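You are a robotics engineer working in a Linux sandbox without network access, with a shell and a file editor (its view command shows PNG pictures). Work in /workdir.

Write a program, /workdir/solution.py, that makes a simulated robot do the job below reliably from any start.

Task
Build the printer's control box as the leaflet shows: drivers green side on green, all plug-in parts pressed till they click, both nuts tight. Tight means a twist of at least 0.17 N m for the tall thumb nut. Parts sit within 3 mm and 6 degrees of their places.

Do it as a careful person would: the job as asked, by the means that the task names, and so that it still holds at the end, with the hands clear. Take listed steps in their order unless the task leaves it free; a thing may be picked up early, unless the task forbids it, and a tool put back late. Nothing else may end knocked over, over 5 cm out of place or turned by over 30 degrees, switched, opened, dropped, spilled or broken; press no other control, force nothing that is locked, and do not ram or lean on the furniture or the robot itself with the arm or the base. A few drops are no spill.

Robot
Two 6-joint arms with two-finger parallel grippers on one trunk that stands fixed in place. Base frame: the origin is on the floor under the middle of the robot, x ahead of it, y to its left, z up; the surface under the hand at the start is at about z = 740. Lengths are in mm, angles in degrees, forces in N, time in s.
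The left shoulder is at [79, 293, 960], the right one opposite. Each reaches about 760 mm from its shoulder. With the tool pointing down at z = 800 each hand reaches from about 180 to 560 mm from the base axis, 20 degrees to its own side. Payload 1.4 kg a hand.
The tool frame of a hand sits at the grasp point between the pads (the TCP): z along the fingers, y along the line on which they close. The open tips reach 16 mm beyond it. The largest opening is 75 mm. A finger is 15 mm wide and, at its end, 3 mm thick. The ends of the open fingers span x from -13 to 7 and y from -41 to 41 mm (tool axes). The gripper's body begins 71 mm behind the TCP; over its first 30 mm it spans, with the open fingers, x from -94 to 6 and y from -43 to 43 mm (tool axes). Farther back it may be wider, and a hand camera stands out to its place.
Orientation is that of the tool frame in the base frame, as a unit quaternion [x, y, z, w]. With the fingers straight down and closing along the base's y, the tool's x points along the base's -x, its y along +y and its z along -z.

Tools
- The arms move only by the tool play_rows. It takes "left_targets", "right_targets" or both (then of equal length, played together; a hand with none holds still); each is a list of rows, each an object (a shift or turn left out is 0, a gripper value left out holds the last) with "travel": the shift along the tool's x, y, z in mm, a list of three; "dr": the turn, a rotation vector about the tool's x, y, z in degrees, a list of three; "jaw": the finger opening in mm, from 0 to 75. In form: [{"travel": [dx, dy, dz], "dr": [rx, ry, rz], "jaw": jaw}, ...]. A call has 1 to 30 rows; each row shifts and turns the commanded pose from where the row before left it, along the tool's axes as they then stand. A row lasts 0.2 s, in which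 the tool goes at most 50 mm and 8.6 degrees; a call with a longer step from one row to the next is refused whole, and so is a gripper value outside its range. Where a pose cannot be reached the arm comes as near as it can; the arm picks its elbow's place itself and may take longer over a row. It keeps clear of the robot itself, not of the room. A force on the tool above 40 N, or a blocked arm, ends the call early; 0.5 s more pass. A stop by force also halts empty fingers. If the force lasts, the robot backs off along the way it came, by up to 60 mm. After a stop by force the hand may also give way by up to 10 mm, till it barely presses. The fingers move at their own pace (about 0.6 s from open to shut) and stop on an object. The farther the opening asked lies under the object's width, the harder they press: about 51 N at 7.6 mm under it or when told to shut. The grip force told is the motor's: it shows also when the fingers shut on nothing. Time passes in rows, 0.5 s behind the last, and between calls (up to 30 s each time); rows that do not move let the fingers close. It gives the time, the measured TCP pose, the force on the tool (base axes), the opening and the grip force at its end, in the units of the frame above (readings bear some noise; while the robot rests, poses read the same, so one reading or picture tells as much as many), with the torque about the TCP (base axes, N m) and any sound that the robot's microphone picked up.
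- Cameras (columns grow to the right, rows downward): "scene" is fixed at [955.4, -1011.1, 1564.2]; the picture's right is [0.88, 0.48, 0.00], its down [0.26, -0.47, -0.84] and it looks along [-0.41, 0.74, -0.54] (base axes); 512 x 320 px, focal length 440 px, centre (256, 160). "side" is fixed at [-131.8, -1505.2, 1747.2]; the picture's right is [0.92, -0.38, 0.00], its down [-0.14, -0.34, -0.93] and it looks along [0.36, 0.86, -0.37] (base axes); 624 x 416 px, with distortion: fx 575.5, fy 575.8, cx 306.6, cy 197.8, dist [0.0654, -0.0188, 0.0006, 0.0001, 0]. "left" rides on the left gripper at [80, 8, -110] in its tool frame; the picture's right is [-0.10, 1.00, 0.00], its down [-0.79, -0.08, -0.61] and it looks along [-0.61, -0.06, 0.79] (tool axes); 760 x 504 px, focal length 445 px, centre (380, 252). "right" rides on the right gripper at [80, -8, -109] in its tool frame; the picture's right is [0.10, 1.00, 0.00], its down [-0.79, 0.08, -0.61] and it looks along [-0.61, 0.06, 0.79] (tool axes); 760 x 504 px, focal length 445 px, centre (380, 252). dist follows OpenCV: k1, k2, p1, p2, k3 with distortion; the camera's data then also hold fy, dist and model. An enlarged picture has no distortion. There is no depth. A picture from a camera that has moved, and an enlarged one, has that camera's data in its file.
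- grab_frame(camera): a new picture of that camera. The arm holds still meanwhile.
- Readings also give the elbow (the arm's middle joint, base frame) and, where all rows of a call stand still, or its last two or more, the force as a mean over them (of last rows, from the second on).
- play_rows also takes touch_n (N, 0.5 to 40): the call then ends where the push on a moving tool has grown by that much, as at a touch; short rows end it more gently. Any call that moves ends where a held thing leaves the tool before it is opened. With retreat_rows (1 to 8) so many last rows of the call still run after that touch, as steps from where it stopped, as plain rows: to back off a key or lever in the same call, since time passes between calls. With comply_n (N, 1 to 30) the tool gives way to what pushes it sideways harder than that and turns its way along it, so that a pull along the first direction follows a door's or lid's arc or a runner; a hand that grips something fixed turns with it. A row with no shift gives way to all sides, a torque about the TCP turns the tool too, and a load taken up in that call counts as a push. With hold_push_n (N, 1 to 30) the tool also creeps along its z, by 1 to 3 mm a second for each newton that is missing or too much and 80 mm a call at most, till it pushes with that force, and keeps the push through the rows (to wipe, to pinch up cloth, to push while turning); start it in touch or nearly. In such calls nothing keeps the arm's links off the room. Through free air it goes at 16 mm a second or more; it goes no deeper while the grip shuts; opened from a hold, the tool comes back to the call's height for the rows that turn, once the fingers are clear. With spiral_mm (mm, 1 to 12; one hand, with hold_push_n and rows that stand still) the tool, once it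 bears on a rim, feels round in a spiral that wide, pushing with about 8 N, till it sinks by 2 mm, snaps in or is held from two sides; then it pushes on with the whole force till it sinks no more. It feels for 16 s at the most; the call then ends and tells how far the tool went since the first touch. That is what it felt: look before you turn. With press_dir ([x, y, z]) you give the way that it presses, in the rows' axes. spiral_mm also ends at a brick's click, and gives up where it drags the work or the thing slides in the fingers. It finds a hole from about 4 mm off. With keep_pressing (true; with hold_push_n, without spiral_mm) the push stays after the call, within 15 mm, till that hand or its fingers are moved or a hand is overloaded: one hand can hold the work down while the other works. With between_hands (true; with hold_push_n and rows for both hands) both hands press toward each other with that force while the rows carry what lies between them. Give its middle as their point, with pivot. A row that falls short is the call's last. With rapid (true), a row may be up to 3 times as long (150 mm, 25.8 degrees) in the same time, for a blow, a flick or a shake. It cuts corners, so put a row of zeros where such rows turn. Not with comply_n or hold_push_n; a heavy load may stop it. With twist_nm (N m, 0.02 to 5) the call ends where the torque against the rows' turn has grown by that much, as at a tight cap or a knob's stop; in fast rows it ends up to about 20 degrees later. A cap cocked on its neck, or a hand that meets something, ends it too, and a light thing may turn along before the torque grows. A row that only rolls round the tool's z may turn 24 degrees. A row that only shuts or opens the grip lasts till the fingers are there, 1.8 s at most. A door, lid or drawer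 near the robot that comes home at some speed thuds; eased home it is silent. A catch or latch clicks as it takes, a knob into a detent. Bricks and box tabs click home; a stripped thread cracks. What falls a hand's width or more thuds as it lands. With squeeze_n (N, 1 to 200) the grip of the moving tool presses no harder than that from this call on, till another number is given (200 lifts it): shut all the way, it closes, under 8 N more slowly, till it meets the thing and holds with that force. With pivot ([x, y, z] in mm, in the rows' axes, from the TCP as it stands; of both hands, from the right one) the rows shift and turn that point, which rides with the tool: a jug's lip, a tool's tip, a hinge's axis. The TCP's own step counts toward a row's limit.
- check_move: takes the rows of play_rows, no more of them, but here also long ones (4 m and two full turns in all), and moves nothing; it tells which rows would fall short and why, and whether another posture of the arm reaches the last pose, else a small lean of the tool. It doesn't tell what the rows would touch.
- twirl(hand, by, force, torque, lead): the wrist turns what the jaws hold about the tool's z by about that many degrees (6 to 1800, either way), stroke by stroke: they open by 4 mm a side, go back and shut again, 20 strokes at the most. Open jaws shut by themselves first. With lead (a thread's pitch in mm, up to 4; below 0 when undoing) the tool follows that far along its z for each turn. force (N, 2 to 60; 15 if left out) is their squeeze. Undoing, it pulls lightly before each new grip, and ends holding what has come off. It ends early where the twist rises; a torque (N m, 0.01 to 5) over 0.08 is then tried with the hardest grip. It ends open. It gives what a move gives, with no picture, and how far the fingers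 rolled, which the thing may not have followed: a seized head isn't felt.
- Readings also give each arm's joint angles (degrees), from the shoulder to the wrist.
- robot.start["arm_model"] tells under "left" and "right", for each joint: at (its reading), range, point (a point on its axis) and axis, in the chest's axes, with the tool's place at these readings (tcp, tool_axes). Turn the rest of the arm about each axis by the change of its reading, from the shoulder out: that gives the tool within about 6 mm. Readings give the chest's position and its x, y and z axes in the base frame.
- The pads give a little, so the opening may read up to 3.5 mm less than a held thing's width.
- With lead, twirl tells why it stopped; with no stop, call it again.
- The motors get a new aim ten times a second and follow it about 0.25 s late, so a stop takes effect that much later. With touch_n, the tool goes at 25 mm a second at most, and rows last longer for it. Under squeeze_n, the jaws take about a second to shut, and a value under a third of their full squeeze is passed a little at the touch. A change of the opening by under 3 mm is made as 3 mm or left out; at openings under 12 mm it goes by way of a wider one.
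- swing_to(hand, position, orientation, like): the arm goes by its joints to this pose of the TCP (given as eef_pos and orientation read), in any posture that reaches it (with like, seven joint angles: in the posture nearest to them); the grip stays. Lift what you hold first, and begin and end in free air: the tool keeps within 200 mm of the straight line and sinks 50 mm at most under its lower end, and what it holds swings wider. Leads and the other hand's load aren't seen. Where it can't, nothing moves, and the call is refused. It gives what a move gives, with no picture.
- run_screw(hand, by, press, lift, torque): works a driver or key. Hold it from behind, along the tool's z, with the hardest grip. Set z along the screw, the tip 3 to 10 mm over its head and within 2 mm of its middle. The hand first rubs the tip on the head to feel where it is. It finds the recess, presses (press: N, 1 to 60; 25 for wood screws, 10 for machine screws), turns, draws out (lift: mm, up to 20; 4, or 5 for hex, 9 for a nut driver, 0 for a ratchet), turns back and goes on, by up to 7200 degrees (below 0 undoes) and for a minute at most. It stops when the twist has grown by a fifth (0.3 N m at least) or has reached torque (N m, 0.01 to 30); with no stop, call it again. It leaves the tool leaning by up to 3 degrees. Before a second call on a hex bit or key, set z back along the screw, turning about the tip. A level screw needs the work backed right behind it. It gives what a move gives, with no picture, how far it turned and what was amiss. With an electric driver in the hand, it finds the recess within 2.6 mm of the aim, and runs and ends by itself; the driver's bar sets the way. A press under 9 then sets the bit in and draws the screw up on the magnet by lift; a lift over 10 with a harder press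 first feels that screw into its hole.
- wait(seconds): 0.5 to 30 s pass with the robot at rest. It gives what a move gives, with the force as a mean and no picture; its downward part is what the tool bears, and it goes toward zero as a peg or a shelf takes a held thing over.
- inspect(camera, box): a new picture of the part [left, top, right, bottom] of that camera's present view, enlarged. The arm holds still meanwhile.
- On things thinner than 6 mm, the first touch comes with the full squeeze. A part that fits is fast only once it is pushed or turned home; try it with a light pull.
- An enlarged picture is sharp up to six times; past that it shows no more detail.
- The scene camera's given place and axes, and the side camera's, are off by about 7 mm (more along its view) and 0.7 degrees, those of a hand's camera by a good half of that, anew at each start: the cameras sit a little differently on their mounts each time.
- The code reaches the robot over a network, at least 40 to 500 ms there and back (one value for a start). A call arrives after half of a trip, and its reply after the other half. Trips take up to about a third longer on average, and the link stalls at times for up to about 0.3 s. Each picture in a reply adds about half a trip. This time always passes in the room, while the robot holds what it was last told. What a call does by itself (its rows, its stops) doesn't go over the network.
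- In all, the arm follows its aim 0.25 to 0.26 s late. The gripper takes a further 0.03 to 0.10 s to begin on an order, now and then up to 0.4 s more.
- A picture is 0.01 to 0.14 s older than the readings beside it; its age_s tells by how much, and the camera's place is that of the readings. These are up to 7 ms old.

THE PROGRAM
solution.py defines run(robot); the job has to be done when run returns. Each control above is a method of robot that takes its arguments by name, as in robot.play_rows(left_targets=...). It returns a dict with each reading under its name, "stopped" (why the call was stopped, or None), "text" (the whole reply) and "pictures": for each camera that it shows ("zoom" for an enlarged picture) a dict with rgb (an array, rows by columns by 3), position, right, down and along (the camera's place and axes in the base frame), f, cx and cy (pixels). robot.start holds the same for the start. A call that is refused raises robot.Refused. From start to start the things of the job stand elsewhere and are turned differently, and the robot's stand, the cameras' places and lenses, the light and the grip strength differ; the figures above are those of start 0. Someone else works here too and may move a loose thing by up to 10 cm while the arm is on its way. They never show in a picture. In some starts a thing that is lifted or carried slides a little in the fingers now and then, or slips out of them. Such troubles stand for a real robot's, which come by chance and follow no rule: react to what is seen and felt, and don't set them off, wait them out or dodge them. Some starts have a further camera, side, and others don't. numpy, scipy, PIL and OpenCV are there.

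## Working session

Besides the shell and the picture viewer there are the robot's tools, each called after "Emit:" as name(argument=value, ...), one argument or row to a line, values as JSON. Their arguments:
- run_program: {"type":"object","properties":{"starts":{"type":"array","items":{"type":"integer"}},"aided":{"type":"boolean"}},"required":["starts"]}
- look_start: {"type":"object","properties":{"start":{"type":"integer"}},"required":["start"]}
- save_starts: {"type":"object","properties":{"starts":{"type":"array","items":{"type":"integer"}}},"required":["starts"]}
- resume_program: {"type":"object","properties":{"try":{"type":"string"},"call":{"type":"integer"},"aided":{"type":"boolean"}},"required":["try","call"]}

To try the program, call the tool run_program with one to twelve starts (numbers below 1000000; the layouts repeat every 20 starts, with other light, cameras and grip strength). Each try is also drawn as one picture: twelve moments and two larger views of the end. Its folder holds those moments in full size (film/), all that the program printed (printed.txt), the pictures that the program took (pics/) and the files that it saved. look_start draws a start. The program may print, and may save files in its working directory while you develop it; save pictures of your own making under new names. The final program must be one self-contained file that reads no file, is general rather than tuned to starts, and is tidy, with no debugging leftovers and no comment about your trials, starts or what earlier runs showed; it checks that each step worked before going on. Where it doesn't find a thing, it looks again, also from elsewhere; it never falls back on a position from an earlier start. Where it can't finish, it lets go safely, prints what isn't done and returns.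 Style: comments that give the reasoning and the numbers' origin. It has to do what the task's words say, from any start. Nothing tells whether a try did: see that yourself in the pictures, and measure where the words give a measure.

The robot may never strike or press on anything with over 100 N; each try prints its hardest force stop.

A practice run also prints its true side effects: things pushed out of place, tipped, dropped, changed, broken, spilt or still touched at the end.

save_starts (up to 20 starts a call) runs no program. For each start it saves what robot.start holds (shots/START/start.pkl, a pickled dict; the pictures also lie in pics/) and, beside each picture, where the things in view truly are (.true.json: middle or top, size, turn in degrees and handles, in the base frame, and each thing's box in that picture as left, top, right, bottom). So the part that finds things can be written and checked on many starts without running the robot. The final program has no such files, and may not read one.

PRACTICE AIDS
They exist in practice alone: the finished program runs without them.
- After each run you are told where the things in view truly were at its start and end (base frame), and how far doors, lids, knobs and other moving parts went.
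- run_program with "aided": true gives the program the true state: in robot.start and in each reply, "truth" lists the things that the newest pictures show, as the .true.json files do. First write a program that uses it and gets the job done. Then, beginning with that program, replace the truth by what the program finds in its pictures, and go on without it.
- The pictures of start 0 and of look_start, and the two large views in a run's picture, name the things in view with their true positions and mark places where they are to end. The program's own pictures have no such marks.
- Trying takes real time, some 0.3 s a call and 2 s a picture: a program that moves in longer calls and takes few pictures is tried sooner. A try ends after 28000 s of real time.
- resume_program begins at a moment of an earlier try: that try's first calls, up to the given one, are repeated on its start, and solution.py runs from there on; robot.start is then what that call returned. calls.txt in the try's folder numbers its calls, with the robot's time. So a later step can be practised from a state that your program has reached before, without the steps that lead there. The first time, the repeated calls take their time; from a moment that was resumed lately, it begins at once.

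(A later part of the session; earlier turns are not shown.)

```bash
cd /workdir && cat src/30_shape.py src/50_parts.py
```

```text
# ---------------------------------------------------------------------------
# Shapes: unions of convex, coloured solids
# ---------------------------------------------------------------------------

BLUE, PURPLE, GREEN, TEAL, ORANGE, RED, GOLD, BLACK, GREY, UNKNOWN, GLARE = range(11)


def box(colour, x, y, z, bevel=0):
    """A box; each extent is (from, to), or a width that is centred on 0. A bevel stands for round edges."""
    spans = [(-e / 2, e / 2) if np.isscalar(e) else e for e in (x, y, z)]
    corners = np.array(list(itertools.product(*spans)), float)
    if bevel:
        inward = bevel * np.sign(corners.mean(0) - corners)
        corners = np.vstack([corners + inward * (1 - axis) for axis in (X, Y, Z)])
    return colour, corners


def rod(colour, x, y, *rings, sides=16):
    """An upright round solid through rings of (diameter, z)."""
    a = np.linspace(0, 2 * np.pi, sides, endpoint=False)
    return colour, np.vstack([np.c_[x + d / 2 * np.cos(a), y + d / 2 * np.sin(a), 0 * a + z]
                              for d, z in rings])


def around(middle, width):
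    return middle - width / 2, middle + width / 2


class Shape:
    """Solids as half spaces (for rays and clearances) and as points on their edges (for fitting)."""

    def __init__(self, solids, step=1.0, upright=False):
        self.solids, self.upright = solids, upright
        planes, colours, self.first, marks = [], [], [], []
        for colour, corners in solids:
            hull = ConvexHull(corners)
            _, keep, face = np.unique(hull.equations.round(4) + 0.0, axis=0,
                                      return_index=True, return_inverse=True)
            face = face.ravel() + len(planes)
            self.first.append(len(planes))
            planes += list(hull.equations[keep])
            colours += [colour] * len(keep)
            for i, k in itertools.product(range(len(face)), range(3)):
                j = hull.neighbors[i, k]
                if i < j and face[i] != face[j]:
                    a, b = corners[np.delete(hull.simplices[i], k)]
                    length = norm(b - a)
                    n = max(1, round(length / step))
                    marks += [[*(a + (b - a) * (m + 0.5) / n), *(b - a) / length,
                               face[i], face[j], min(1, length / step)] for m in range(n)]
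        self.planes = np.array(planes, np.float32)
        self.colours = np.array(colours + [UNKNOWN])
        self.owner = np.searchsorted(self.first, np.arange(len(planes)), side='right') - 1
        marks = np.array(marks)
        self.points, self.tangents, self.weights = marks[:, :3], marks[:, 3:6], marks[:, 8]
        self.faces = marks[:, 6:8].astype(int)
        self.corners = np.vstack([corners for _, corners in solids])
        self.middle = (self.corners.min(0) + self.corners.max(0)) / 2
        self.radius = norm(self.corners - self.middle, axis=1).max()

    def cast(self, origin, rays):
        """For each ray the distance (in ray lengths) to the first face and its number, -1 for none."""
        slope = self.planes[:, :3] @ np.asarray(rays, np.float32).T
        slope[slope == 0] = 1e-9
        t = -(self.planes @ np.float32([*origin, 1]))[:, None] / slope
        entry = np.where(slope < 0, t, -np.inf)
        near = np.maximum.reduceat(entry, self.first)
        far = np.minimum.reduceat(np.where(slope > 0, t, np.inf), self.first)
        near[(near > far) | (near <= 0)] = np.inf
        solid, depth = near.argmin(0), near.min(0)
        face = np.where(self.owner[:, None] == solid, entry, -np.inf).argmax(0)
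        return depth, np.where(np.isfinite(depth), face, -1)

    def clearance(self, points):
        """How far each point lies outside the shape (a lower bound; below 0 inside)."""
        height = self.planes[:, :3] @ np.float32(points).T + self.planes[:, 3:]
        return np.maximum.reduceat(height, self.first).min(0)

    def edges(self, eye, pixel):
        """The edge points that show from eye: their numbers, the colours on both sides, and which
        side is the brighter (+1 the second, -1 the first, 0 not known).

        The sides are told by two rays, 1.5 pixels (of this angle, in radians) either way. The light
        comes from above, so on an upright shape a top is brighter than a wall of the same colour.
        """
        rays = self.points - eye
        normals = self.planes[self.faces, :3]
        facing = np.einsum('nkj,nj->nk', normals, rays) < 0
        sharp = np.einsum('nj,nj->n', normals[:, 0], normals[:, 1]) < 0.6
        ids = np.flatnonzero(facing.any(1) & (sharp | ~facing.all(1)))
        rays = rays[ids]
        side = np.cross(rays, self.tangents[ids])
        side *= (1.5 * pixel * norm(rays, axis=1) / (norm(side, axis=1) + 1e-9))[:, None]
        depth, face = self.cast(eye, np.vstack([rays, rays - side, rays + side]))
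        depth, face = depth.reshape(3, -1), face.reshape(3, -1)
        one, other = self.colours[face[1]], self.colours[face[2]]
        flush = (one == other) & (np.abs(self.planes[face[1]] - self.planes[face[2]]).max(1) < 0.05)
        shows = (depth[0] > 1 - 0.15 / norm(rays, axis=1)) & ~flush
        top = self.planes[face, 2] > 0.9
        brighter = (top[2] * 1 - top[1]) * (one == other) * (face[1:] >= 0).all(0) * self.upright
        return ids[shows], one[shows], other[shows], brighter[shows]


# ---------------------------------------------------------------------------
# The gripper and the parts. Sizes that the task doesn't give are measured in enlarged pictures.
# ---------------------------------------------------------------------------

TIP = 16
# A finger's cross sections: z, least x, and the inner and outer y beyond half the opening.
SECTIONS = [(TIP, -4.8, -0.2, 1.9), (14.8, -6.3, -0.2, 2.4), (7, -13.1, 0, 3.8), (-10, -28, 0.5, 6.8),
            (-34.5, -51, 2.4, 17.2), (-58, -94, 5.6, 27.4), (-71, -94, 5.6, 27.4)]


def finger_solids(opening, play=0):
    """Both fingers in the tool's frame; with play, all that they sweep in opening by that much a side."""
    rings = [[[x, opening / 2 + y, z] for x in (least, 5.8 if z == TIP else 6.84 + z / 97) for y in (inner, outer + play)]
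             for z, least, inner, outer in SECTIONS]
    return [(BLACK, np.vstack(rings[a:b]) * [1, side, 1])
            for side in (1, -1) for a, b in ((0, 3), (2, 4), (3, 5), (4, 7))]


@functools.lru_cache(None)
def fingers(opening):
    """The fingers and their rail, as the cameras see them."""
    return Shape(finger_solids(opening) + [box(BLACK, (-94, 16), 150, (-100, -64))], step=2)


@functools.lru_cache(None)
def gripper(opening, play=0):
    """Fingers, body, wrist and camera, for clearances. Its skin is a cloud of points, each with the
    slack that it needs: an error of aim grows with the distance from the fingertips."""
    solids = finger_solids(opening, play) + [box(BLACK, (-94, 6), 86, (-170, -71)),
                                             box(BLACK, (6, 64), 30, (-135, -100)),
                                             box(BLACK, (62, 98), 46, (-128, -92))]
    shape = Shape(solids, step=50)
    skin = [(a + b) / 2 for _, corners in solids for a, b in itertools.combinations_with_replacement(corners, 2)]
    skin = np.array(skin)
    away = norm(skin - TIP * Z, axis=1) - opening / 2
    keep = np.unique((skin / (1.5 + 0.15 * away[:, None])).round() * 1000 + (away[:, None] // 12), axis=0,
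                     return_index=True)[1]
    shape.skin, shape.slack = skin[keep], 0.08 * np.maximum(away[keep] - 10, 0)
    return shape


class Grasp:
    """The tool's pose in a part's frame, the part's width there, and how far the fingertips overlap it."""

    def __init__(self, T, width, depth=4, cost=0):
        self.T, self.width, self.depth, self.cost = T, width, depth, cost

    def likeness(self, other):
        """From 0 to 1: how far the fingers come to the same spots, and from the same side."""
        near = norm(carry(self.T, 12 * Z) - carry(other.T, 12 * Z)) < 4
        return (abs(self.T[:3, 1] @ other.T[:3, 1]) > 0.8) * (0.7 * near + 0.3 * (gap(self.T, other.T)[1] < 35))


class Kind:
    """What is known of one kind of part. In its own frame it stands as it does when built in.

    colours, area  tell its spot in a picture (mm2).
    grips          are (closing axis, width, point between the pads, how far the tips pass it, cost).
    foot, entry    a corner of what has to find its holes, and how high the part rests if that misses.
    twins, mimics  are turns that change nothing, and turns that change little.
    handed         it would go in either way round, but only one is right.
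    bulk           is a coarse shape for clearances.
    lean           is how far (degrees) the tool may lean in setting the part in its place.
    least          is the edge quality that a true fit has at the least; more edges, more chance hits.
    """

    def __init__(self, name, solids, colours, area, grips, foot=(0, 0, 0), entry=0, twins=(), mimics=(),
                 handed=False, bulk=None, lean=33, least=0.25, step=1, upright=False):
        self.name, self.colours, self.area, self.grips = name, colours, area, grips
        self.feet, self.entry = np.array([[x, y, 1] for x in (-1, 1) for y in (-1, 1)]) * foot, entry
        self.twins, self.mimics, self.handed = [np.eye(4), *twins], mimics, handed
        self.lean, self.least = lean, least
        self.shape = Shape(solids, step, upright)
        self.bulk = Shape(bulk or solids, step=3)
        self.templates = Templates(self.shape)
        self.small = bool(self.shape.radius < LARGE)

    def accepts(self, found):
        return found.quality > self.least and found.agreement > 0.48 and found.count > 20

    def grasps(self):
        """Each grip from all sides, 15 degrees apart, where the fingers touch nothing else of the part."""
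        found = []
        for (axis, width, point, depth, cost), side, degrees in itertools.product(self.grips, (1, -1), range(0, 360, 15)):
            along = turn(axis * degrees) @ np.roll(axis, 1)
            T = pose(np.c_[np.cross(side * axis, along), side * axis, along], point) @ shift([-1, 0, depth - TIP])
            hand = gripper(width + 1)
            if min(self.bulk.clearance(carry(T, hand.skin + Z)).min(),
                   hand.clearance(carry(inv(T), self.bulk.points) - Z).min()) > 0:
                found.append(Grasp(T, width, depth, cost))
        return found


def flip(axis, height=0):
    """Half a turn about an axis through (0, 0, height)."""
    return shift(height * Z) @ spin(180 * axis) @ shift(-height * Z)


ROWS = ((-6.35, GREEN), (6.35, BLACK))
BAYS = (-42, -14, 14, 42)
HOLES = list(itertools.product((-59, 59), (-35, 35)))
STUDS = (-86, 86)

# The small parts have their origin where they meet their socket's top.
DRIVER = Kind(
    'motor driver',
    [box(PURPLE, 15.45, 20.3, (2.46, 4.08)), box(BLUE, 12.95, 13.87, (4.1, 6.1))]
    + [box(BLUE, around(2.99 * k, 1), 13.87, (6.1, 16.9)) for k in range(-2, 3)]
    + [box(colour, around(x, 2.75), 20.3, z) for x, colour in ROWS for z in ((0, 2.46), (4.08, 4.64))]
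    + [box(GOLD, around(x, 0.73), around(2.54 * (k - 3.5), 0.73), (-6.05, 0)) for x, _ in ROWS for k in range(8)],
    (BLUE, PURPLE), (40, 2000),
    [(X, 12.95, (0, 0, 12), 4, 0), (Y, 13.87, (0, 0, 12), 4, 0), (X, 15.45, (0, 0, 0), 4.5, 0), (Y, 20.3, (0, 0, 0), 4.5, 0)],
    foot=(6.35, 8.9, -6.05), entry=6.05, mimics=[flip(Z)], handed=True,
    bulk=[box(BLUE, 12.95, 13.87, (4.1, 16.9)), box(PURPLE, 15.45, 20.3, (0, 4.6)), box(GOLD, 13.4, 18.5, (-6.05, 0))])

TERMINAL = Kind(
    'terminal block',
    [box(ORANGE, 21.8, 11.1, (0, 14.05), 0.65),
     (ORANGE, np.vstack([box(0, 20.35, 7.1, (-6.55, 0))[1], box(0, 19.3, 6.05, (-7.55, 0))[1][::2]]))]
    + [box(GREY, around(5.08 * (k - 1.5), 3.44), around(y, 0.2), around(5.53, 5.2)) for k in range(4) for y in (-5.55, 5.55)]
    + [rod(GREY, 5.08 * (k - 1.5), 0, (3.4, 13.95), (3.4, 14.15), sides=12) for k in range(4)],
    (ORANGE,), (60, 1200),
    [(X, 21.8, (0, 0, 9.5), 4, 0), (Y, 11.1, (0, 0, 9.5), 4, 0), (X, 21.8, (0, 0, 0), 4, 0), (Y, 11.1, (0, 0, 0), 4, 1)],
    foot=(9.7, 3, -7.55), entry=7.55, twins=[flip(Z)], mimics=[flip(X, 3.25)],
    bulk=[box(ORANGE, 21.8, 11.1, (0, 14.05)), box(ORANGE, 20.35, 7.1, (-7.55, 0))])

FUSE = Kind(
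    'fuse',
    [box(RED, 19, 5, (0, 12.4), 0.4)] + [box(GREY, around(x, 5.3), 0.7, (-6.55, 0)) for x in (-4.68, 4.68)],
    (RED,), (25, 700),
    [(X, 19, (0, 0, 8), 3, 0), (Y, 5, (0, 0, 8.5), 3.5, 0), (X, 19, (0, 0, 1), 3, 0), (Y, 5, (0, 0, 1), 3, 1),
     (Z, 18.95, (0, 0, 2.9), 3, 12)],
    foot=(7.3, 0, -6.55), entry=6.55, twins=[flip(Z)], mimics=[flip(X, 6.2)],
    bulk=[box(RED, 19, 5, (0, 12.4)), box(GREY, 14.7, 0.7, (-6.55, 0))])

NUT = Kind(
    'thumb nut',
    [rod(GOLD, 0, 0, (13.9, 0), (13.9, 31), sides=24), rod(GREY, 0, 0, (22.6, 31), (22.6, 42), sides=24),
     rod(BLACK, 0, 0, (6.9, 41.9), (6.9, 42.1))],
    (GOLD,), (60, 1000),
    [(axis, width, (0, 0, z), depth, 0) for axis in (X, Y) for width, z, depth in ((13.9, 7, 5), (13.9, 21, 5), (24, 37, 5))],
    entry=9, twins=[spin(degrees * Z) for degrees in range(30, 360, 30)],
    bulk=[rod(GOLD, 0, 0, (13.9, 0), (13.9, 31), sides=12), rod(GREY, 0, 0, (24, 31), (24, 42), sides=12)], lean=9)

# The card has its origin on top of its board. A thin plate on each socket draws the socket's mouth.
SOCKETS = ([(colour, bay + x, 22, 4.2, 22, 2.5, 20.5) for bay in BAYS for x, colour in ROWS]
           + [(ORANGE, -38, -22, 24.2, 11.2, 22.2, 9.2), (BLACK, 38, -20, 21.3, 7.9, 16.7, 3.2)])
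SOCKET_TOP = 8.5
CARD = Kind(
    'card',
    [box(GREEN, 128, 80, (-1.6, 0))]
    + [box(colour, around(x, w), around(y, d), (0, SOCKET_TOP - 0.06)) for colour, x, y, w, d, _, _ in SOCKETS]
    + [box(colour, around(x, w), around(y, d), (8.3, SOCKET_TOP)) for colour, x, y, _, _, w, d in SOCKETS]
    + [rod(GREY, bay, 22, (6.1, 4.9), (6.1, 5.2)) for bay in BAYS]
    + [box(BLACK, around(3.14 * k, 1.24), around(-12, 19.7), (0, 15.9)) for k in range(-3, 4)]
    + [rod(GREY, x, y, (4.4, -0.1), (4.4, 0.06), sides=12) for x, y in HOLES],
    (GREEN,), (2500, 20000),
    [(X, 20.1, (0, -12, 9), 4, 0), (Y, 19.7, (0, -12, 9), 4, 3)],
    foot=(59, 35, -1.6), entry=6,
    bulk=[box(GREEN, 128, 80, (-1.6, 0)), box(BLACK, 101, around(22, 22), (0, SOCKET_TOP)),
          box(BLACK, 20.1, around(-12, 19.7), (0, 15.9))]
    + [box(colour, around(x, w), around(y, d), (0, SOCKET_TOP)) for colour, x, y, w, d, _, _ in SOCKETS[-2:]],
    lean=48, least=0.3, step=1.5)

HOOD = Kind(
    'hood',
    [box(TEAL, 144, 96, (0, 33.4)), box(BLACK, 39.3, 39.3, (33.4, 45)), rod(GREY, 0, 0, (11.7, 44.9), (11.7, 45.1))]
    + [rod(TEAL, x, 0, (22.2, 0), (22.2, 6), sides=24) for x in STUDS],
    (TEAL,), (4000, 40000),
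    [(axis, 39.3, (0, 0, z), 3, cost + more) for axis, cost in ((X, 0), (Y, 3)) for z, more in ((38.5, 0), (41, 1))],
    foot=(86, 0, 0), entry=15, twins=[flip(Z)], lean=48, least=0.36, step=2, upright=True)

# The case has its origin on the table, and is known by its yellow bar.
RIM = 14
CASE = Kind(
    'case',
    [box(GREY, 144, 96, (2, 6)), box(GOLD, 60, (-57, -48), (2, 12), 0.4)]
    + [box(GREY, 144, (45 * s, 48 * s), (6, RIM)) for s in (-1, 1)]
    + [box(GREY, (69 * s, 72 * s), 90, (6, RIM)) for s in (-1, 1)]
    + [box(GREY, (72 * s, 98 * s), 24, (2, RIM)) for s in (-1, 1)]
    + [rod(UNKNOWN, x, 0, (6, RIM), (6, 28), (4, 29)) for x in STUDS]
    + [rod(GREY, x, y, (8, 6), (8, 12)) for x, y in HOLES]
    + [rod(GOLD, x, y, (3.15, 12), (3.15, 16.5), (1.5, 18), sides=12) for x, y in HOLES],
    (GOLD,), (200, 1500),
    [(Y, 24, (x, 0, 9), 4, 0) for x in (-88, 88)],
    bulk=[box(BLACK, 144, (-57, 48), (0, RIM)), box(BLACK, 196, 24, (0, RIM))]
    + [box(GREY, around(x, 6), 6, (RIM, 29)) for x in STUDS],
    lean=48, least=0.38, step=1.5, upright=True)

# The leaflet's steps in their order: which part goes on which, and its seat there.
CARD_SEAT, HOOD_SEAT, NUT_SEATS = shift(13.6 * Z), shift(RIM * Z), [shift([x, 0, 6]) for x in STUDS]
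STEPS = ([(CARD, CASE, CARD_SEAT)]
         + [(DRIVER, CARD, shift([bay, 22, SOCKET_TOP])) for bay in BAYS]
         + [(TERMINAL, CARD, shift([-38, -22, SOCKET_TOP])), (FUSE, CARD, shift([38, -20, SOCKET_TOP]))]
         + [(HOOD, CASE, HOOD_SEAT)]
         + [(NUT, HOOD, seat) for seat in NUT_SEATS])
```

```bash
cd /workdir && cat src/40_vision.py
```

```text
# ---------------------------------------------------------------------------
# Pictures and the fitting of shapes to them
# ---------------------------------------------------------------------------

# Hue, its tolerance and the least saturation of the parts' colours, as the hand cameras show them.
HUES = {BLUE: (218, 20, 0.50), PURPLE: (272, 26, 0.24), GREEN: (138, 30, 0.30), TEAL: (178, 18, 0.45),
        ORANGE: (22, 11, 0.55), RED: (5, 19, 0.3), GOLD: (44, 13, 0.38)}
# Black and grey tell less than a bright colour does, since shadows and the table look like them.
TELLING = np.float32([1] * BLACK + [0.3, 0.3, 0, 0])
# Card, hood and case have a larger radius than this, the other parts a smaller one.
LARGE = 50


def ramp(value, low, high):
    return np.clip((value - low) / (high - low), 0, 1)


def colour_scores(rgb):
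    """How well (0 to 1) each pixel fits each of the colours; the last axis counts the colours."""
    flat = np.float32(rgb).reshape(-1, 1, 3)
    hue, _, value = cv2.cvtColor(flat / 255, cv2.COLOR_RGB2HSV).reshape(-1, 3).T
    value = value * 255
    # The constant keeps the grain of dark pixels from passing for colour.
    strength = (value - flat.reshape(-1, 3).min(1)) / (value + 8)
    scores = np.ones((len(hue), 11), np.float32)
    for colour, (middle, width, least) in HUES.items():
        off = np.abs((hue - middle + 180) % 360 - 180)
        scores[:, colour] = ramp(off, 1.3 * width, 0.7 * width) * ramp(strength, 0.65 * least, 1.1 * least)
    scores[:, GREY] = ramp(strength, 0.42, 0.22)
    scores[:, BLACK] = np.maximum(scores[:, GREY], ramp(value, 40, 20)) * ramp(value, 150, 70)
    # The card's board and the hood's top may mirror the lamp, which bleaches them.
    scores[:, GLARE] = 0.7 * ramp(value, 130, 180) * ramp(strength, 0.4, 0.3) * (1 - scores[:, GREEN:TEAL + 1].max(1))
    return scores.reshape(*np.shape(rgb)[:-1], 11)


def white_of(rgb):
    """A camera's colour cast, from the nearly grey pixels (table, boards, walls) of one of its pictures."""
    pixels = np.float32(rgb[::4, ::4]).reshape(-1, 3)
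    pixels = pixels[(pixels.min(1) > 0.7 * pixels.max(1)) & (pixels.max(1) > 50) & (pixels.max(1) < 245)]
    return np.median(pixels / pixels.mean(1, keepdims=True), axis=0) if len(pixels) else np.ones(3)


class View:
    """A picture with its lens; all points are in the camera's frame (right, down, along)."""

    def __init__(self, picture, white):
        self.f, self.centre = picture['f'], np.array([picture['cx'], picture['cy']])
        rgb = np.float32(picture['rgb']) / np.float32(white)
        # An enlarged picture may lie all in shade; brighten it.
        gain = np.clip(170 / np.percentile(rgb[::8, ::8].max(2), 85), 1, 2.2)
        self.levels = [cv2.GaussianBlur(rgb * np.float32(gain), (0, 0), 0.7)]
        for _ in range(4):
            self.levels.append(cv2.pyrDown(self.levels[-1]))
        self.size = np.array(picture['rgb'].shape[1::-1])

    def pixel(self, points):
        points = np.asarray(points)
        return points[..., :2] / np.maximum(points[..., 2:], 1) * self.f + self.centre

    def ray(self, pixels):
        flat = (np.asarray(pixels, float) - self.centre) / self.f
        return np.concatenate([flat, np.ones_like(flat[..., :1])], -1)

    def holds(self, pixels, margin=3):
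        return ((pixels > margin) & (pixels < self.size - margin)).all(-1)

    def colours(self, pixels, spacing=1.0):
        """Colours on a grid of pixels, smoothed to suit the grid's spacing."""
        level = int(np.clip(np.log2(max(spacing, 1)) + 0.3, 0, 4))
        grid = np.float32((pixels - 0.5) / 2 ** level)
        return cv2.remap(self.levels[level], grid, None, cv2.INTER_LINEAR, borderMode=cv2.BORDER_REPLICATE)


def hidden(points, blockers):
    """Which points (camera frame) lie behind one of the blockers, a list of (shape, pose)."""
    behind = np.zeros(len(points), bool)
    for shape, T in blockers:
        back = inv(T)
        behind |= shape.cast(back[:3, 3], points @ back[:3, :3].T)[0] < 1
    return behind


class Outline:
    """The edges of a shape that one view should show, and the search for them in it."""

    REACH = 10

    def __init__(self, shape, T, view, blockers, most=900):
        ids, one, other, brighter = shape.edges(inv(T)[:3, 3], max(1 / view.f, 1 / 1200))
        points = carry(T, shape.points[ids])
        keep = np.flatnonzero(view.holds(view.pixel(points)) & (points[:, 2] > 20))
        keep = keep[::len(keep) // most + 1]
        keep = keep[~hidden(points[keep], blockers)]
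        self.view, self.one, self.other, self.brighter = view, one[keep], other[keep], brighter[keep]
        ids, self.large = ids[keep], shape.radius > LARGE
        self.points, self.tangents, self.weights = shape.points[ids], shape.tangents[ids], shape.weights[ids]

    def search(self, T, spread):
        """Each point's offset to its best edge (pixels), that edge's worth, and d(offset)/d(point)."""
        view, k = self.view, self.REACH
        points = carry(T, self.points)
        across = np.cross(points, self.tangents @ T[:3, :3].T)
        across /= norm(across[:, :2], axis=1, keepdims=True) + 1e-9
        spacing = max(1.0, spread / 3.5)
        steps = np.arange(-k - 2, k + 3) * spacing
        rgb = view.colours(view.pixel(points)[:, None] + across[:, None, :2] * steps[:, None], spacing)
        # Square roots even out the contrast of lit and shaded places.
        root = np.sqrt(rgb + 4)
        change = root[:, 3:-1] - root[:, 1:-3]
        contrast = norm(change, axis=2)
        scores, rows = colour_scores(rgb), np.arange(len(points))
        worth = contrast / (contrast + 0.8) * np.where(change.sum(2) * self.brighter[:, None] < 0, 0.15, 1)
        for own, across_it, part in ((self.one, self.other, slice(0, -4)), (self.other, self.one, slice(4, None))):
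            fits = scores[rows, part, own] + scores[:, part, GLARE] * (self.large & np.isin(own, (GREEN, TEAL)))[:, None]
            # The background may be anything but the bright colour that borders on it.
            stands_out = (own == UNKNOWN) & (across_it < BLACK)
            fits[stands_out] = 1 - scores[rows, part, across_it][stands_out]
            worth *= 0.15 + 0.85 * fits
        crest = np.zeros(contrast.shape, bool)
        crest[:, 1:-1] = (contrast[:, 1:-1] >= contrast[:, :-2]) & (contrast[:, 1:-1] > contrast[:, 2:])
        worth *= crest
        best = (worth * np.exp(-0.5 * (steps[2:-2] / spread) ** 2)).argmax(1).clip(1, 2 * k - 1)
        a, b, c = (contrast[rows, best + i] for i in (-1, 0, 1))
        offset = (best - k + np.clip((c - a) / (4 * b - 2 * a - 2 * c + 1e-6), -0.5, 0.5)) * spacing
        return offset, worth[rows, best] * self.weights, across * view.f / points[:, 2:]


class Fit:
    """A fitted pose. quality is the mean worth of the shape's edges there, count their number,
    agreement the share of its area that has the right colour."""

    def __init__(self, T, quality, count):
        self.T, self.quality, self.count, self.agreement = T, quality, count, 0

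    @property
    def score(self):
        return self.quality + self.agreement


def fit(shape, T, views, spread, blockers=(), doubt=(10, 10), rounds=3):
    """Slide a shape's edges onto the pictures' edges, starting from pose T in the camera's frame.

    spread is how far (mm) the edges are looked for at first; it halves down to a pixel or two.
    doubt (mm, degrees; one number each, or three each in the shape's axes) ties the pose to T
    where the pictures say little.
    """
    start = T
    stiffness = 1 / np.r_[np.ones(3) * doubt[0], np.radians(np.ones(3) * doubt[1])] ** 2
    finest = 1.5 * norm(carry(T, shape.middle)) / max(view.f for view in views)
    stages = np.geomspace(max(spread, finest), finest, 2 + int(np.log2(max(spread / finest, 1))))
    seen_at = None
    for reach in stages:
        if seen_at is None or max(gap(T, seen_at)) > 2:
            outlines = [o for o in (Outline(shape, T, view, blockers) for view in views) if len(o.points)]
            seen_at = T
        if not outlines:
            return Fit(start, 0, 0)
        for _ in range(rounds):
            rows, offsets, weights, scales = [], [], [], []
            for outline in outlines:
                distance = max(np.median(carry(T, outline.points)[:, 2]), 20)
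                pixels = max(reach * outline.view.f / distance, 1.5)
                offset, worth, slope = outline.search(T, pixels)
                slope = slope @ T[:3, :3]
                rows.append(np.c_[slope, np.cross(outline.points - shape.middle, slope)])
                offsets.append(offset)
                weights.append(worth)
                scales.append(np.full(len(offset), pixels))
            J, offset, worth, scale = (np.concatenate(a) for a in (rows, offsets, weights, scales))
            away = np.r_[carry(inv(T) @ start, shape.middle) - shape.middle, np.radians(turn_of(inv(T) @ start))]
            step = np.zeros(6)
            for _ in range(3):
                # Neighbouring points err alike, so about five of them count as one.
                w = 0.2 * worth / scale ** 2 / (1 + (2 * (offset - J @ step) / scale) ** 2)
                step = np.linalg.solve((J.T * w) @ J + np.diag(stiffness), (J.T * w) @ offset + stiffness * away)
            T = T @ shift(shape.middle + step[:3]) @ spin(np.degrees(step[3:])) @ shift(-shape.middle)
    total = sum(outline.weights.sum() for outline in outlines)
    return Fit(T, (worth * np.exp(-0.5 * (offset / scale) ** 2)).sum() / total, total)


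def overlay(shape, T, view, blockers=(), reach=0, cells=64):
    """Lay the shape's colours over the picture and slide them, by up to reach (mm), to where they agree best.

    Returns the pose there, and the share of the area that agrees, less colour that spills over.
    """
    pixels, middle = view.pixel(carry(T, shape.corners)), carry(T, shape.middle)
    margin = 0.15 * np.ptp(pixels, axis=0).max()
    low, high = np.maximum(pixels.min(0) - margin, 1), np.minimum(pixels.max(0) + margin, view.size - 1)
    if (high - low).min() < 16 or middle[2] < 20:
        return T, 0.0
    cell = np.sqrt(np.prod(high - low)) / cells
    n = int(reach * view.f / middle[2] / cell)
    grid = np.stack(np.meshgrid(*(a + cell * np.arange(-n, (b - a) // cell + 1 + n) for a, b in zip(low, high))), -1)
    scores = colour_scores(view.colours(grid, cell / 2))
    inner = grid[n:grid.shape[0] - n, n:grid.shape[1] - n]
    rays = view.ray(inner).reshape(-1, 3)
    depth, face = shape.cast(inv(T)[:3, 3], rays @ T[:3, :3])
    free = ~hidden(rays * np.minimum(depth, middle[2])[:, None], blockers)
    paint = np.eye(11, dtype=np.float32)[shape.colours[face]] * free[:, None] * TELLING
    total = max(paint.sum(), 1)
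    paint[:, GLARE] = (paint[:, GREEN] + paint[:, TEAL]) * (shape.radius > LARGE)
    paint[free & (face < 0), paint.sum(0)[:BLACK].argmax()] = -0.5
    paint = paint.reshape(*inner.shape[:2], 11)
    match = sum(cv2.matchTemplate(scores[..., c], paint[..., c], cv2.TM_CCORR) for c in {*shape.colours, GLARE}) / total
    slides = np.stack(np.meshgrid(*[np.arange(-n, n + 1)] * 2), -1).reshape(-1, 2)
    best = (match.ravel() - 0.03 * norm(slides, axis=1) / max(n, 1)).argmax()
    return shift([*slides[best] * cell * middle[2] / view.f, 0]) @ T, max(match.ravel()[best], 0)


def best_fit(shape, starts, views, blockers=(), doubt=(15, 15), spread=None):
    """The best of the fits from several starting poses, by edges and colours together."""
    fits = [fit(shape, T, views, spread or max(1.5, 0.04 * shape.radius), blockers, doubt) for T in starts]
    for found in fits:
        found.agreement = overlay(shape, found.T, views[0], blockers)[1]
    return max(fits, key=lambda found: found.score, default=Fit(np.eye(4), 0, 0))


def retilt(shape, found, views, blockers):
    """A small part looks much alike tilted one way or the other, so try tilts all round the line of sight."""
    middle = carry(found.T, shape.middle)
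    axes = [align(Z, middle) @ turn(degrees * Z) @ X for degrees in range(0, 360, 60)]
    starts = [shift(middle) @ spin(degrees * axis) @ shift(-middle) @ found.T for degrees in (18, 36) for axis in axes]
    other = best_fit(shape, starts, views, blockers)
    return other if other.score > found.score + 0.03 else found


def sweep(shape, T, view, blockers, reach, count=4):
    """A large shape has many edges side by side, and a fit may catch on the wrong ones. So try every shift up
    to reach (mm), at some distances and turns; return the poses with the most edges on the picture's."""
    outline = Outline(shape, T, view, blockers, 400)
    if not len(outline.points):
        return []
    middle = carry(T, outline.points.mean(0))
    cell = 0.7 * view.f / middle[2]
    n = int(reach / 0.7) + 1
    grid = np.stack(np.meshgrid(*(np.arange(size // cell) * cell for size in view.size)), -1)
    root = np.sqrt(view.colours(grid, cell) + 4)
    dx, dy = (cv2.Sobel(root, -1, *order) / 4 for order in ((1, 0), (0, 1)))
    maps = []
    for a in np.arange(8) * np.pi / 8:
        contrast = norm(np.cos(a) * dx + np.sin(a) * dy, axis=2)
        line = np.zeros((3, 3), np.uint8)
        line[1 + round(np.sin(a)), 1 + round(np.cos(a))] = line[1 - round(np.sin(a)), 1 - round(np.cos(a))] = 1
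        worth = contrast / (contrast + 0.8) * (contrast >= cv2.dilate(contrast, line))
        maps.append(np.pad(cv2.GaussianBlur(worth, (0, 0), 1), n))
    windows = np.lib.stride_tricks.sliding_window_view(np.array(maps), (2 * n + 1,) * 2, (1, 2))
    across = np.cross(carry(T, outline.points), outline.tangents @ T[:3, :3].T)
    ways = np.int32(np.round(np.arctan2(across[:, 1], across[:, 0]) * 8 / np.pi)) % 8
    found = []
    for farther, yaw in itertools.product(np.arange(-7.5, 8, 1.5), np.arange(-2.4, 2.5, 0.6)):
        P = shift(middle + farther * unit(middle)) @ spin(yaw * T[:3, 2]) @ shift(-middle) @ T
        u, v = np.clip(np.int32(np.round(view.pixel(carry(P, outline.points)) / cell)), 0, np.array(grid.shape[1::-1]) - 1).T
        score = np.tensordot(outline.weights, windows[ways, v, u], 1)
        for peak in np.flatnonzero((score == cv2.dilate(score, np.ones((5, 5)))) & (score > 0.9 * score.max())):
            row, column = divmod(peak, 2 * n + 1)
            found.append((score[row, column], shift([0.7 * (column - n), 0.7 * (row - n), 0]) @ P))
    best = []
    for _, P in sorted(found, key=lambda item: -item[0]):
        if len(best) < count and all(max(gap(P, other)) > 2.5 for other in best):
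            best.append(P)
    return best


def track(shape, T, views, blockers, reach, doubt):
    """Find a shape that is within reach (mm) of pose T and turned about as there."""
    if shape.radius < LARGE:
        slid = overlay(shape, T, views[0], blockers, reach)[0]
        found = best_fit(shape, [slid] if gap(slid, T)[0] < 0.7 else [slid, T], views, blockers, doubt)
        return retilt(shape, found, views, blockers) if doubt[1] >= 8 else found
    starts = sweep(shape, T, views[0], blockers, reach) + [fit(shape, T, views, 4, blockers, doubt).T]
    return best_fit(shape, starts, views, blockers, doubt, spread=1.2)


def sphere(n):
    """n directions spread evenly (a Fibonacci spiral)."""
    i = np.arange(n)
    z = 1 - (2 * i + 1) / n
    a = i * np.pi * (3 - np.sqrt(5))
    return np.c_[np.sqrt(1 - z * z) * np.cos(a), np.sqrt(1 - z * z) * np.sin(a), z]


class Templates:
    """Coarse colour maps of a shape from 240 sides (13 degrees apart), to find it in any attitude."""

    CELLS, SLIDE = 28, 7
    SIDES = [align(d, Z) for d in sphere(240)]

    def __init__(self, shape, rolls=24):
        self.shape, self.rolls, self.maps = shape, np.arange(rolls) * 360 / rolls, {}
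        self.cell = 2 * shape.radius / self.CELLS
        self.colours = sorted(set(shape.colours) - {GREY, UNKNOWN})

    def side(self, i):
        if i not in self.maps:
            far, R = 12 * self.shape.radius, self.SIDES[i]
            ticks = (np.arange(2 * self.CELLS) + 0.5 - self.CELLS) * self.cell / 2
            rays = np.stack(np.broadcast_arrays(ticks, ticks[:, None], far), -1).reshape(-1, 3)
            colour = self.shape.colours[self.shape.cast(self.shape.middle - far * R[2], rays @ R)[1]]
            fine = (colour == np.array(self.colours)[:, None]) * TELLING[self.colours, None]
            self.maps[i] = np.float32(fine.reshape(-1, self.CELLS, 2, self.CELLS, 2).mean((2, 4)).ravel())
        return self.maps[i]

    def guesses(self, view, place, allowed=None, count=8):
        """The most likely poses near place (camera frame), as (score, pose), best first.

        allowed tells from a stack of rotations which of them can be.
        """
        ticks = (np.arange(self.CELLS + 2 * self.SLIDE) + 0.5 - self.CELLS / 2 - self.SLIDE) * self.cell
        flat = np.stack(np.broadcast_arrays(ticks, ticks[:, None], 0), -1)
        found = []
        for roll in self.rolls:
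            axes = align(Z, place) @ turn(Z * roll)
            turns = axes @ np.array(self.SIDES)
            sides = np.flatnonzero(allowed(turns)) if allowed else np.arange(len(turns))
            if not len(sides):
                continue
            pixels = view.pixel(place + flat @ axes.T)
            scores = colour_scores(view.colours(pixels, self.cell * view.f / norm(place)))[..., self.colours]
            scores = (scores - 0.4) * view.holds(pixels, 0)[..., None]
            windows = np.lib.stride_tricks.sliding_window_view(scores, (self.CELLS,) * 2, (0, 1))
            match = windows.reshape((2 * self.SLIDE + 1) ** 2, -1) @ np.array([self.side(i) for i in sides]).T
            for k in np.argsort(-match.max(0))[:12]:
                row, column = divmod(match[:, k].argmax(), 2 * self.SLIDE + 1)
                middle = place + axes @ [column - self.SLIDE, row - self.SLIDE, 0] * self.cell
                found.append((match[:, k].max(), pose(turns[sides[k]], middle) @ shift(-self.shape.middle)))
        best = []
        for score, T in sorted(found, key=lambda item: -item[0]):
            if len(best) < count and all(gap(T, other)[1] > 24 for _, other in best):
                best.append((score, T))
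        return best
```

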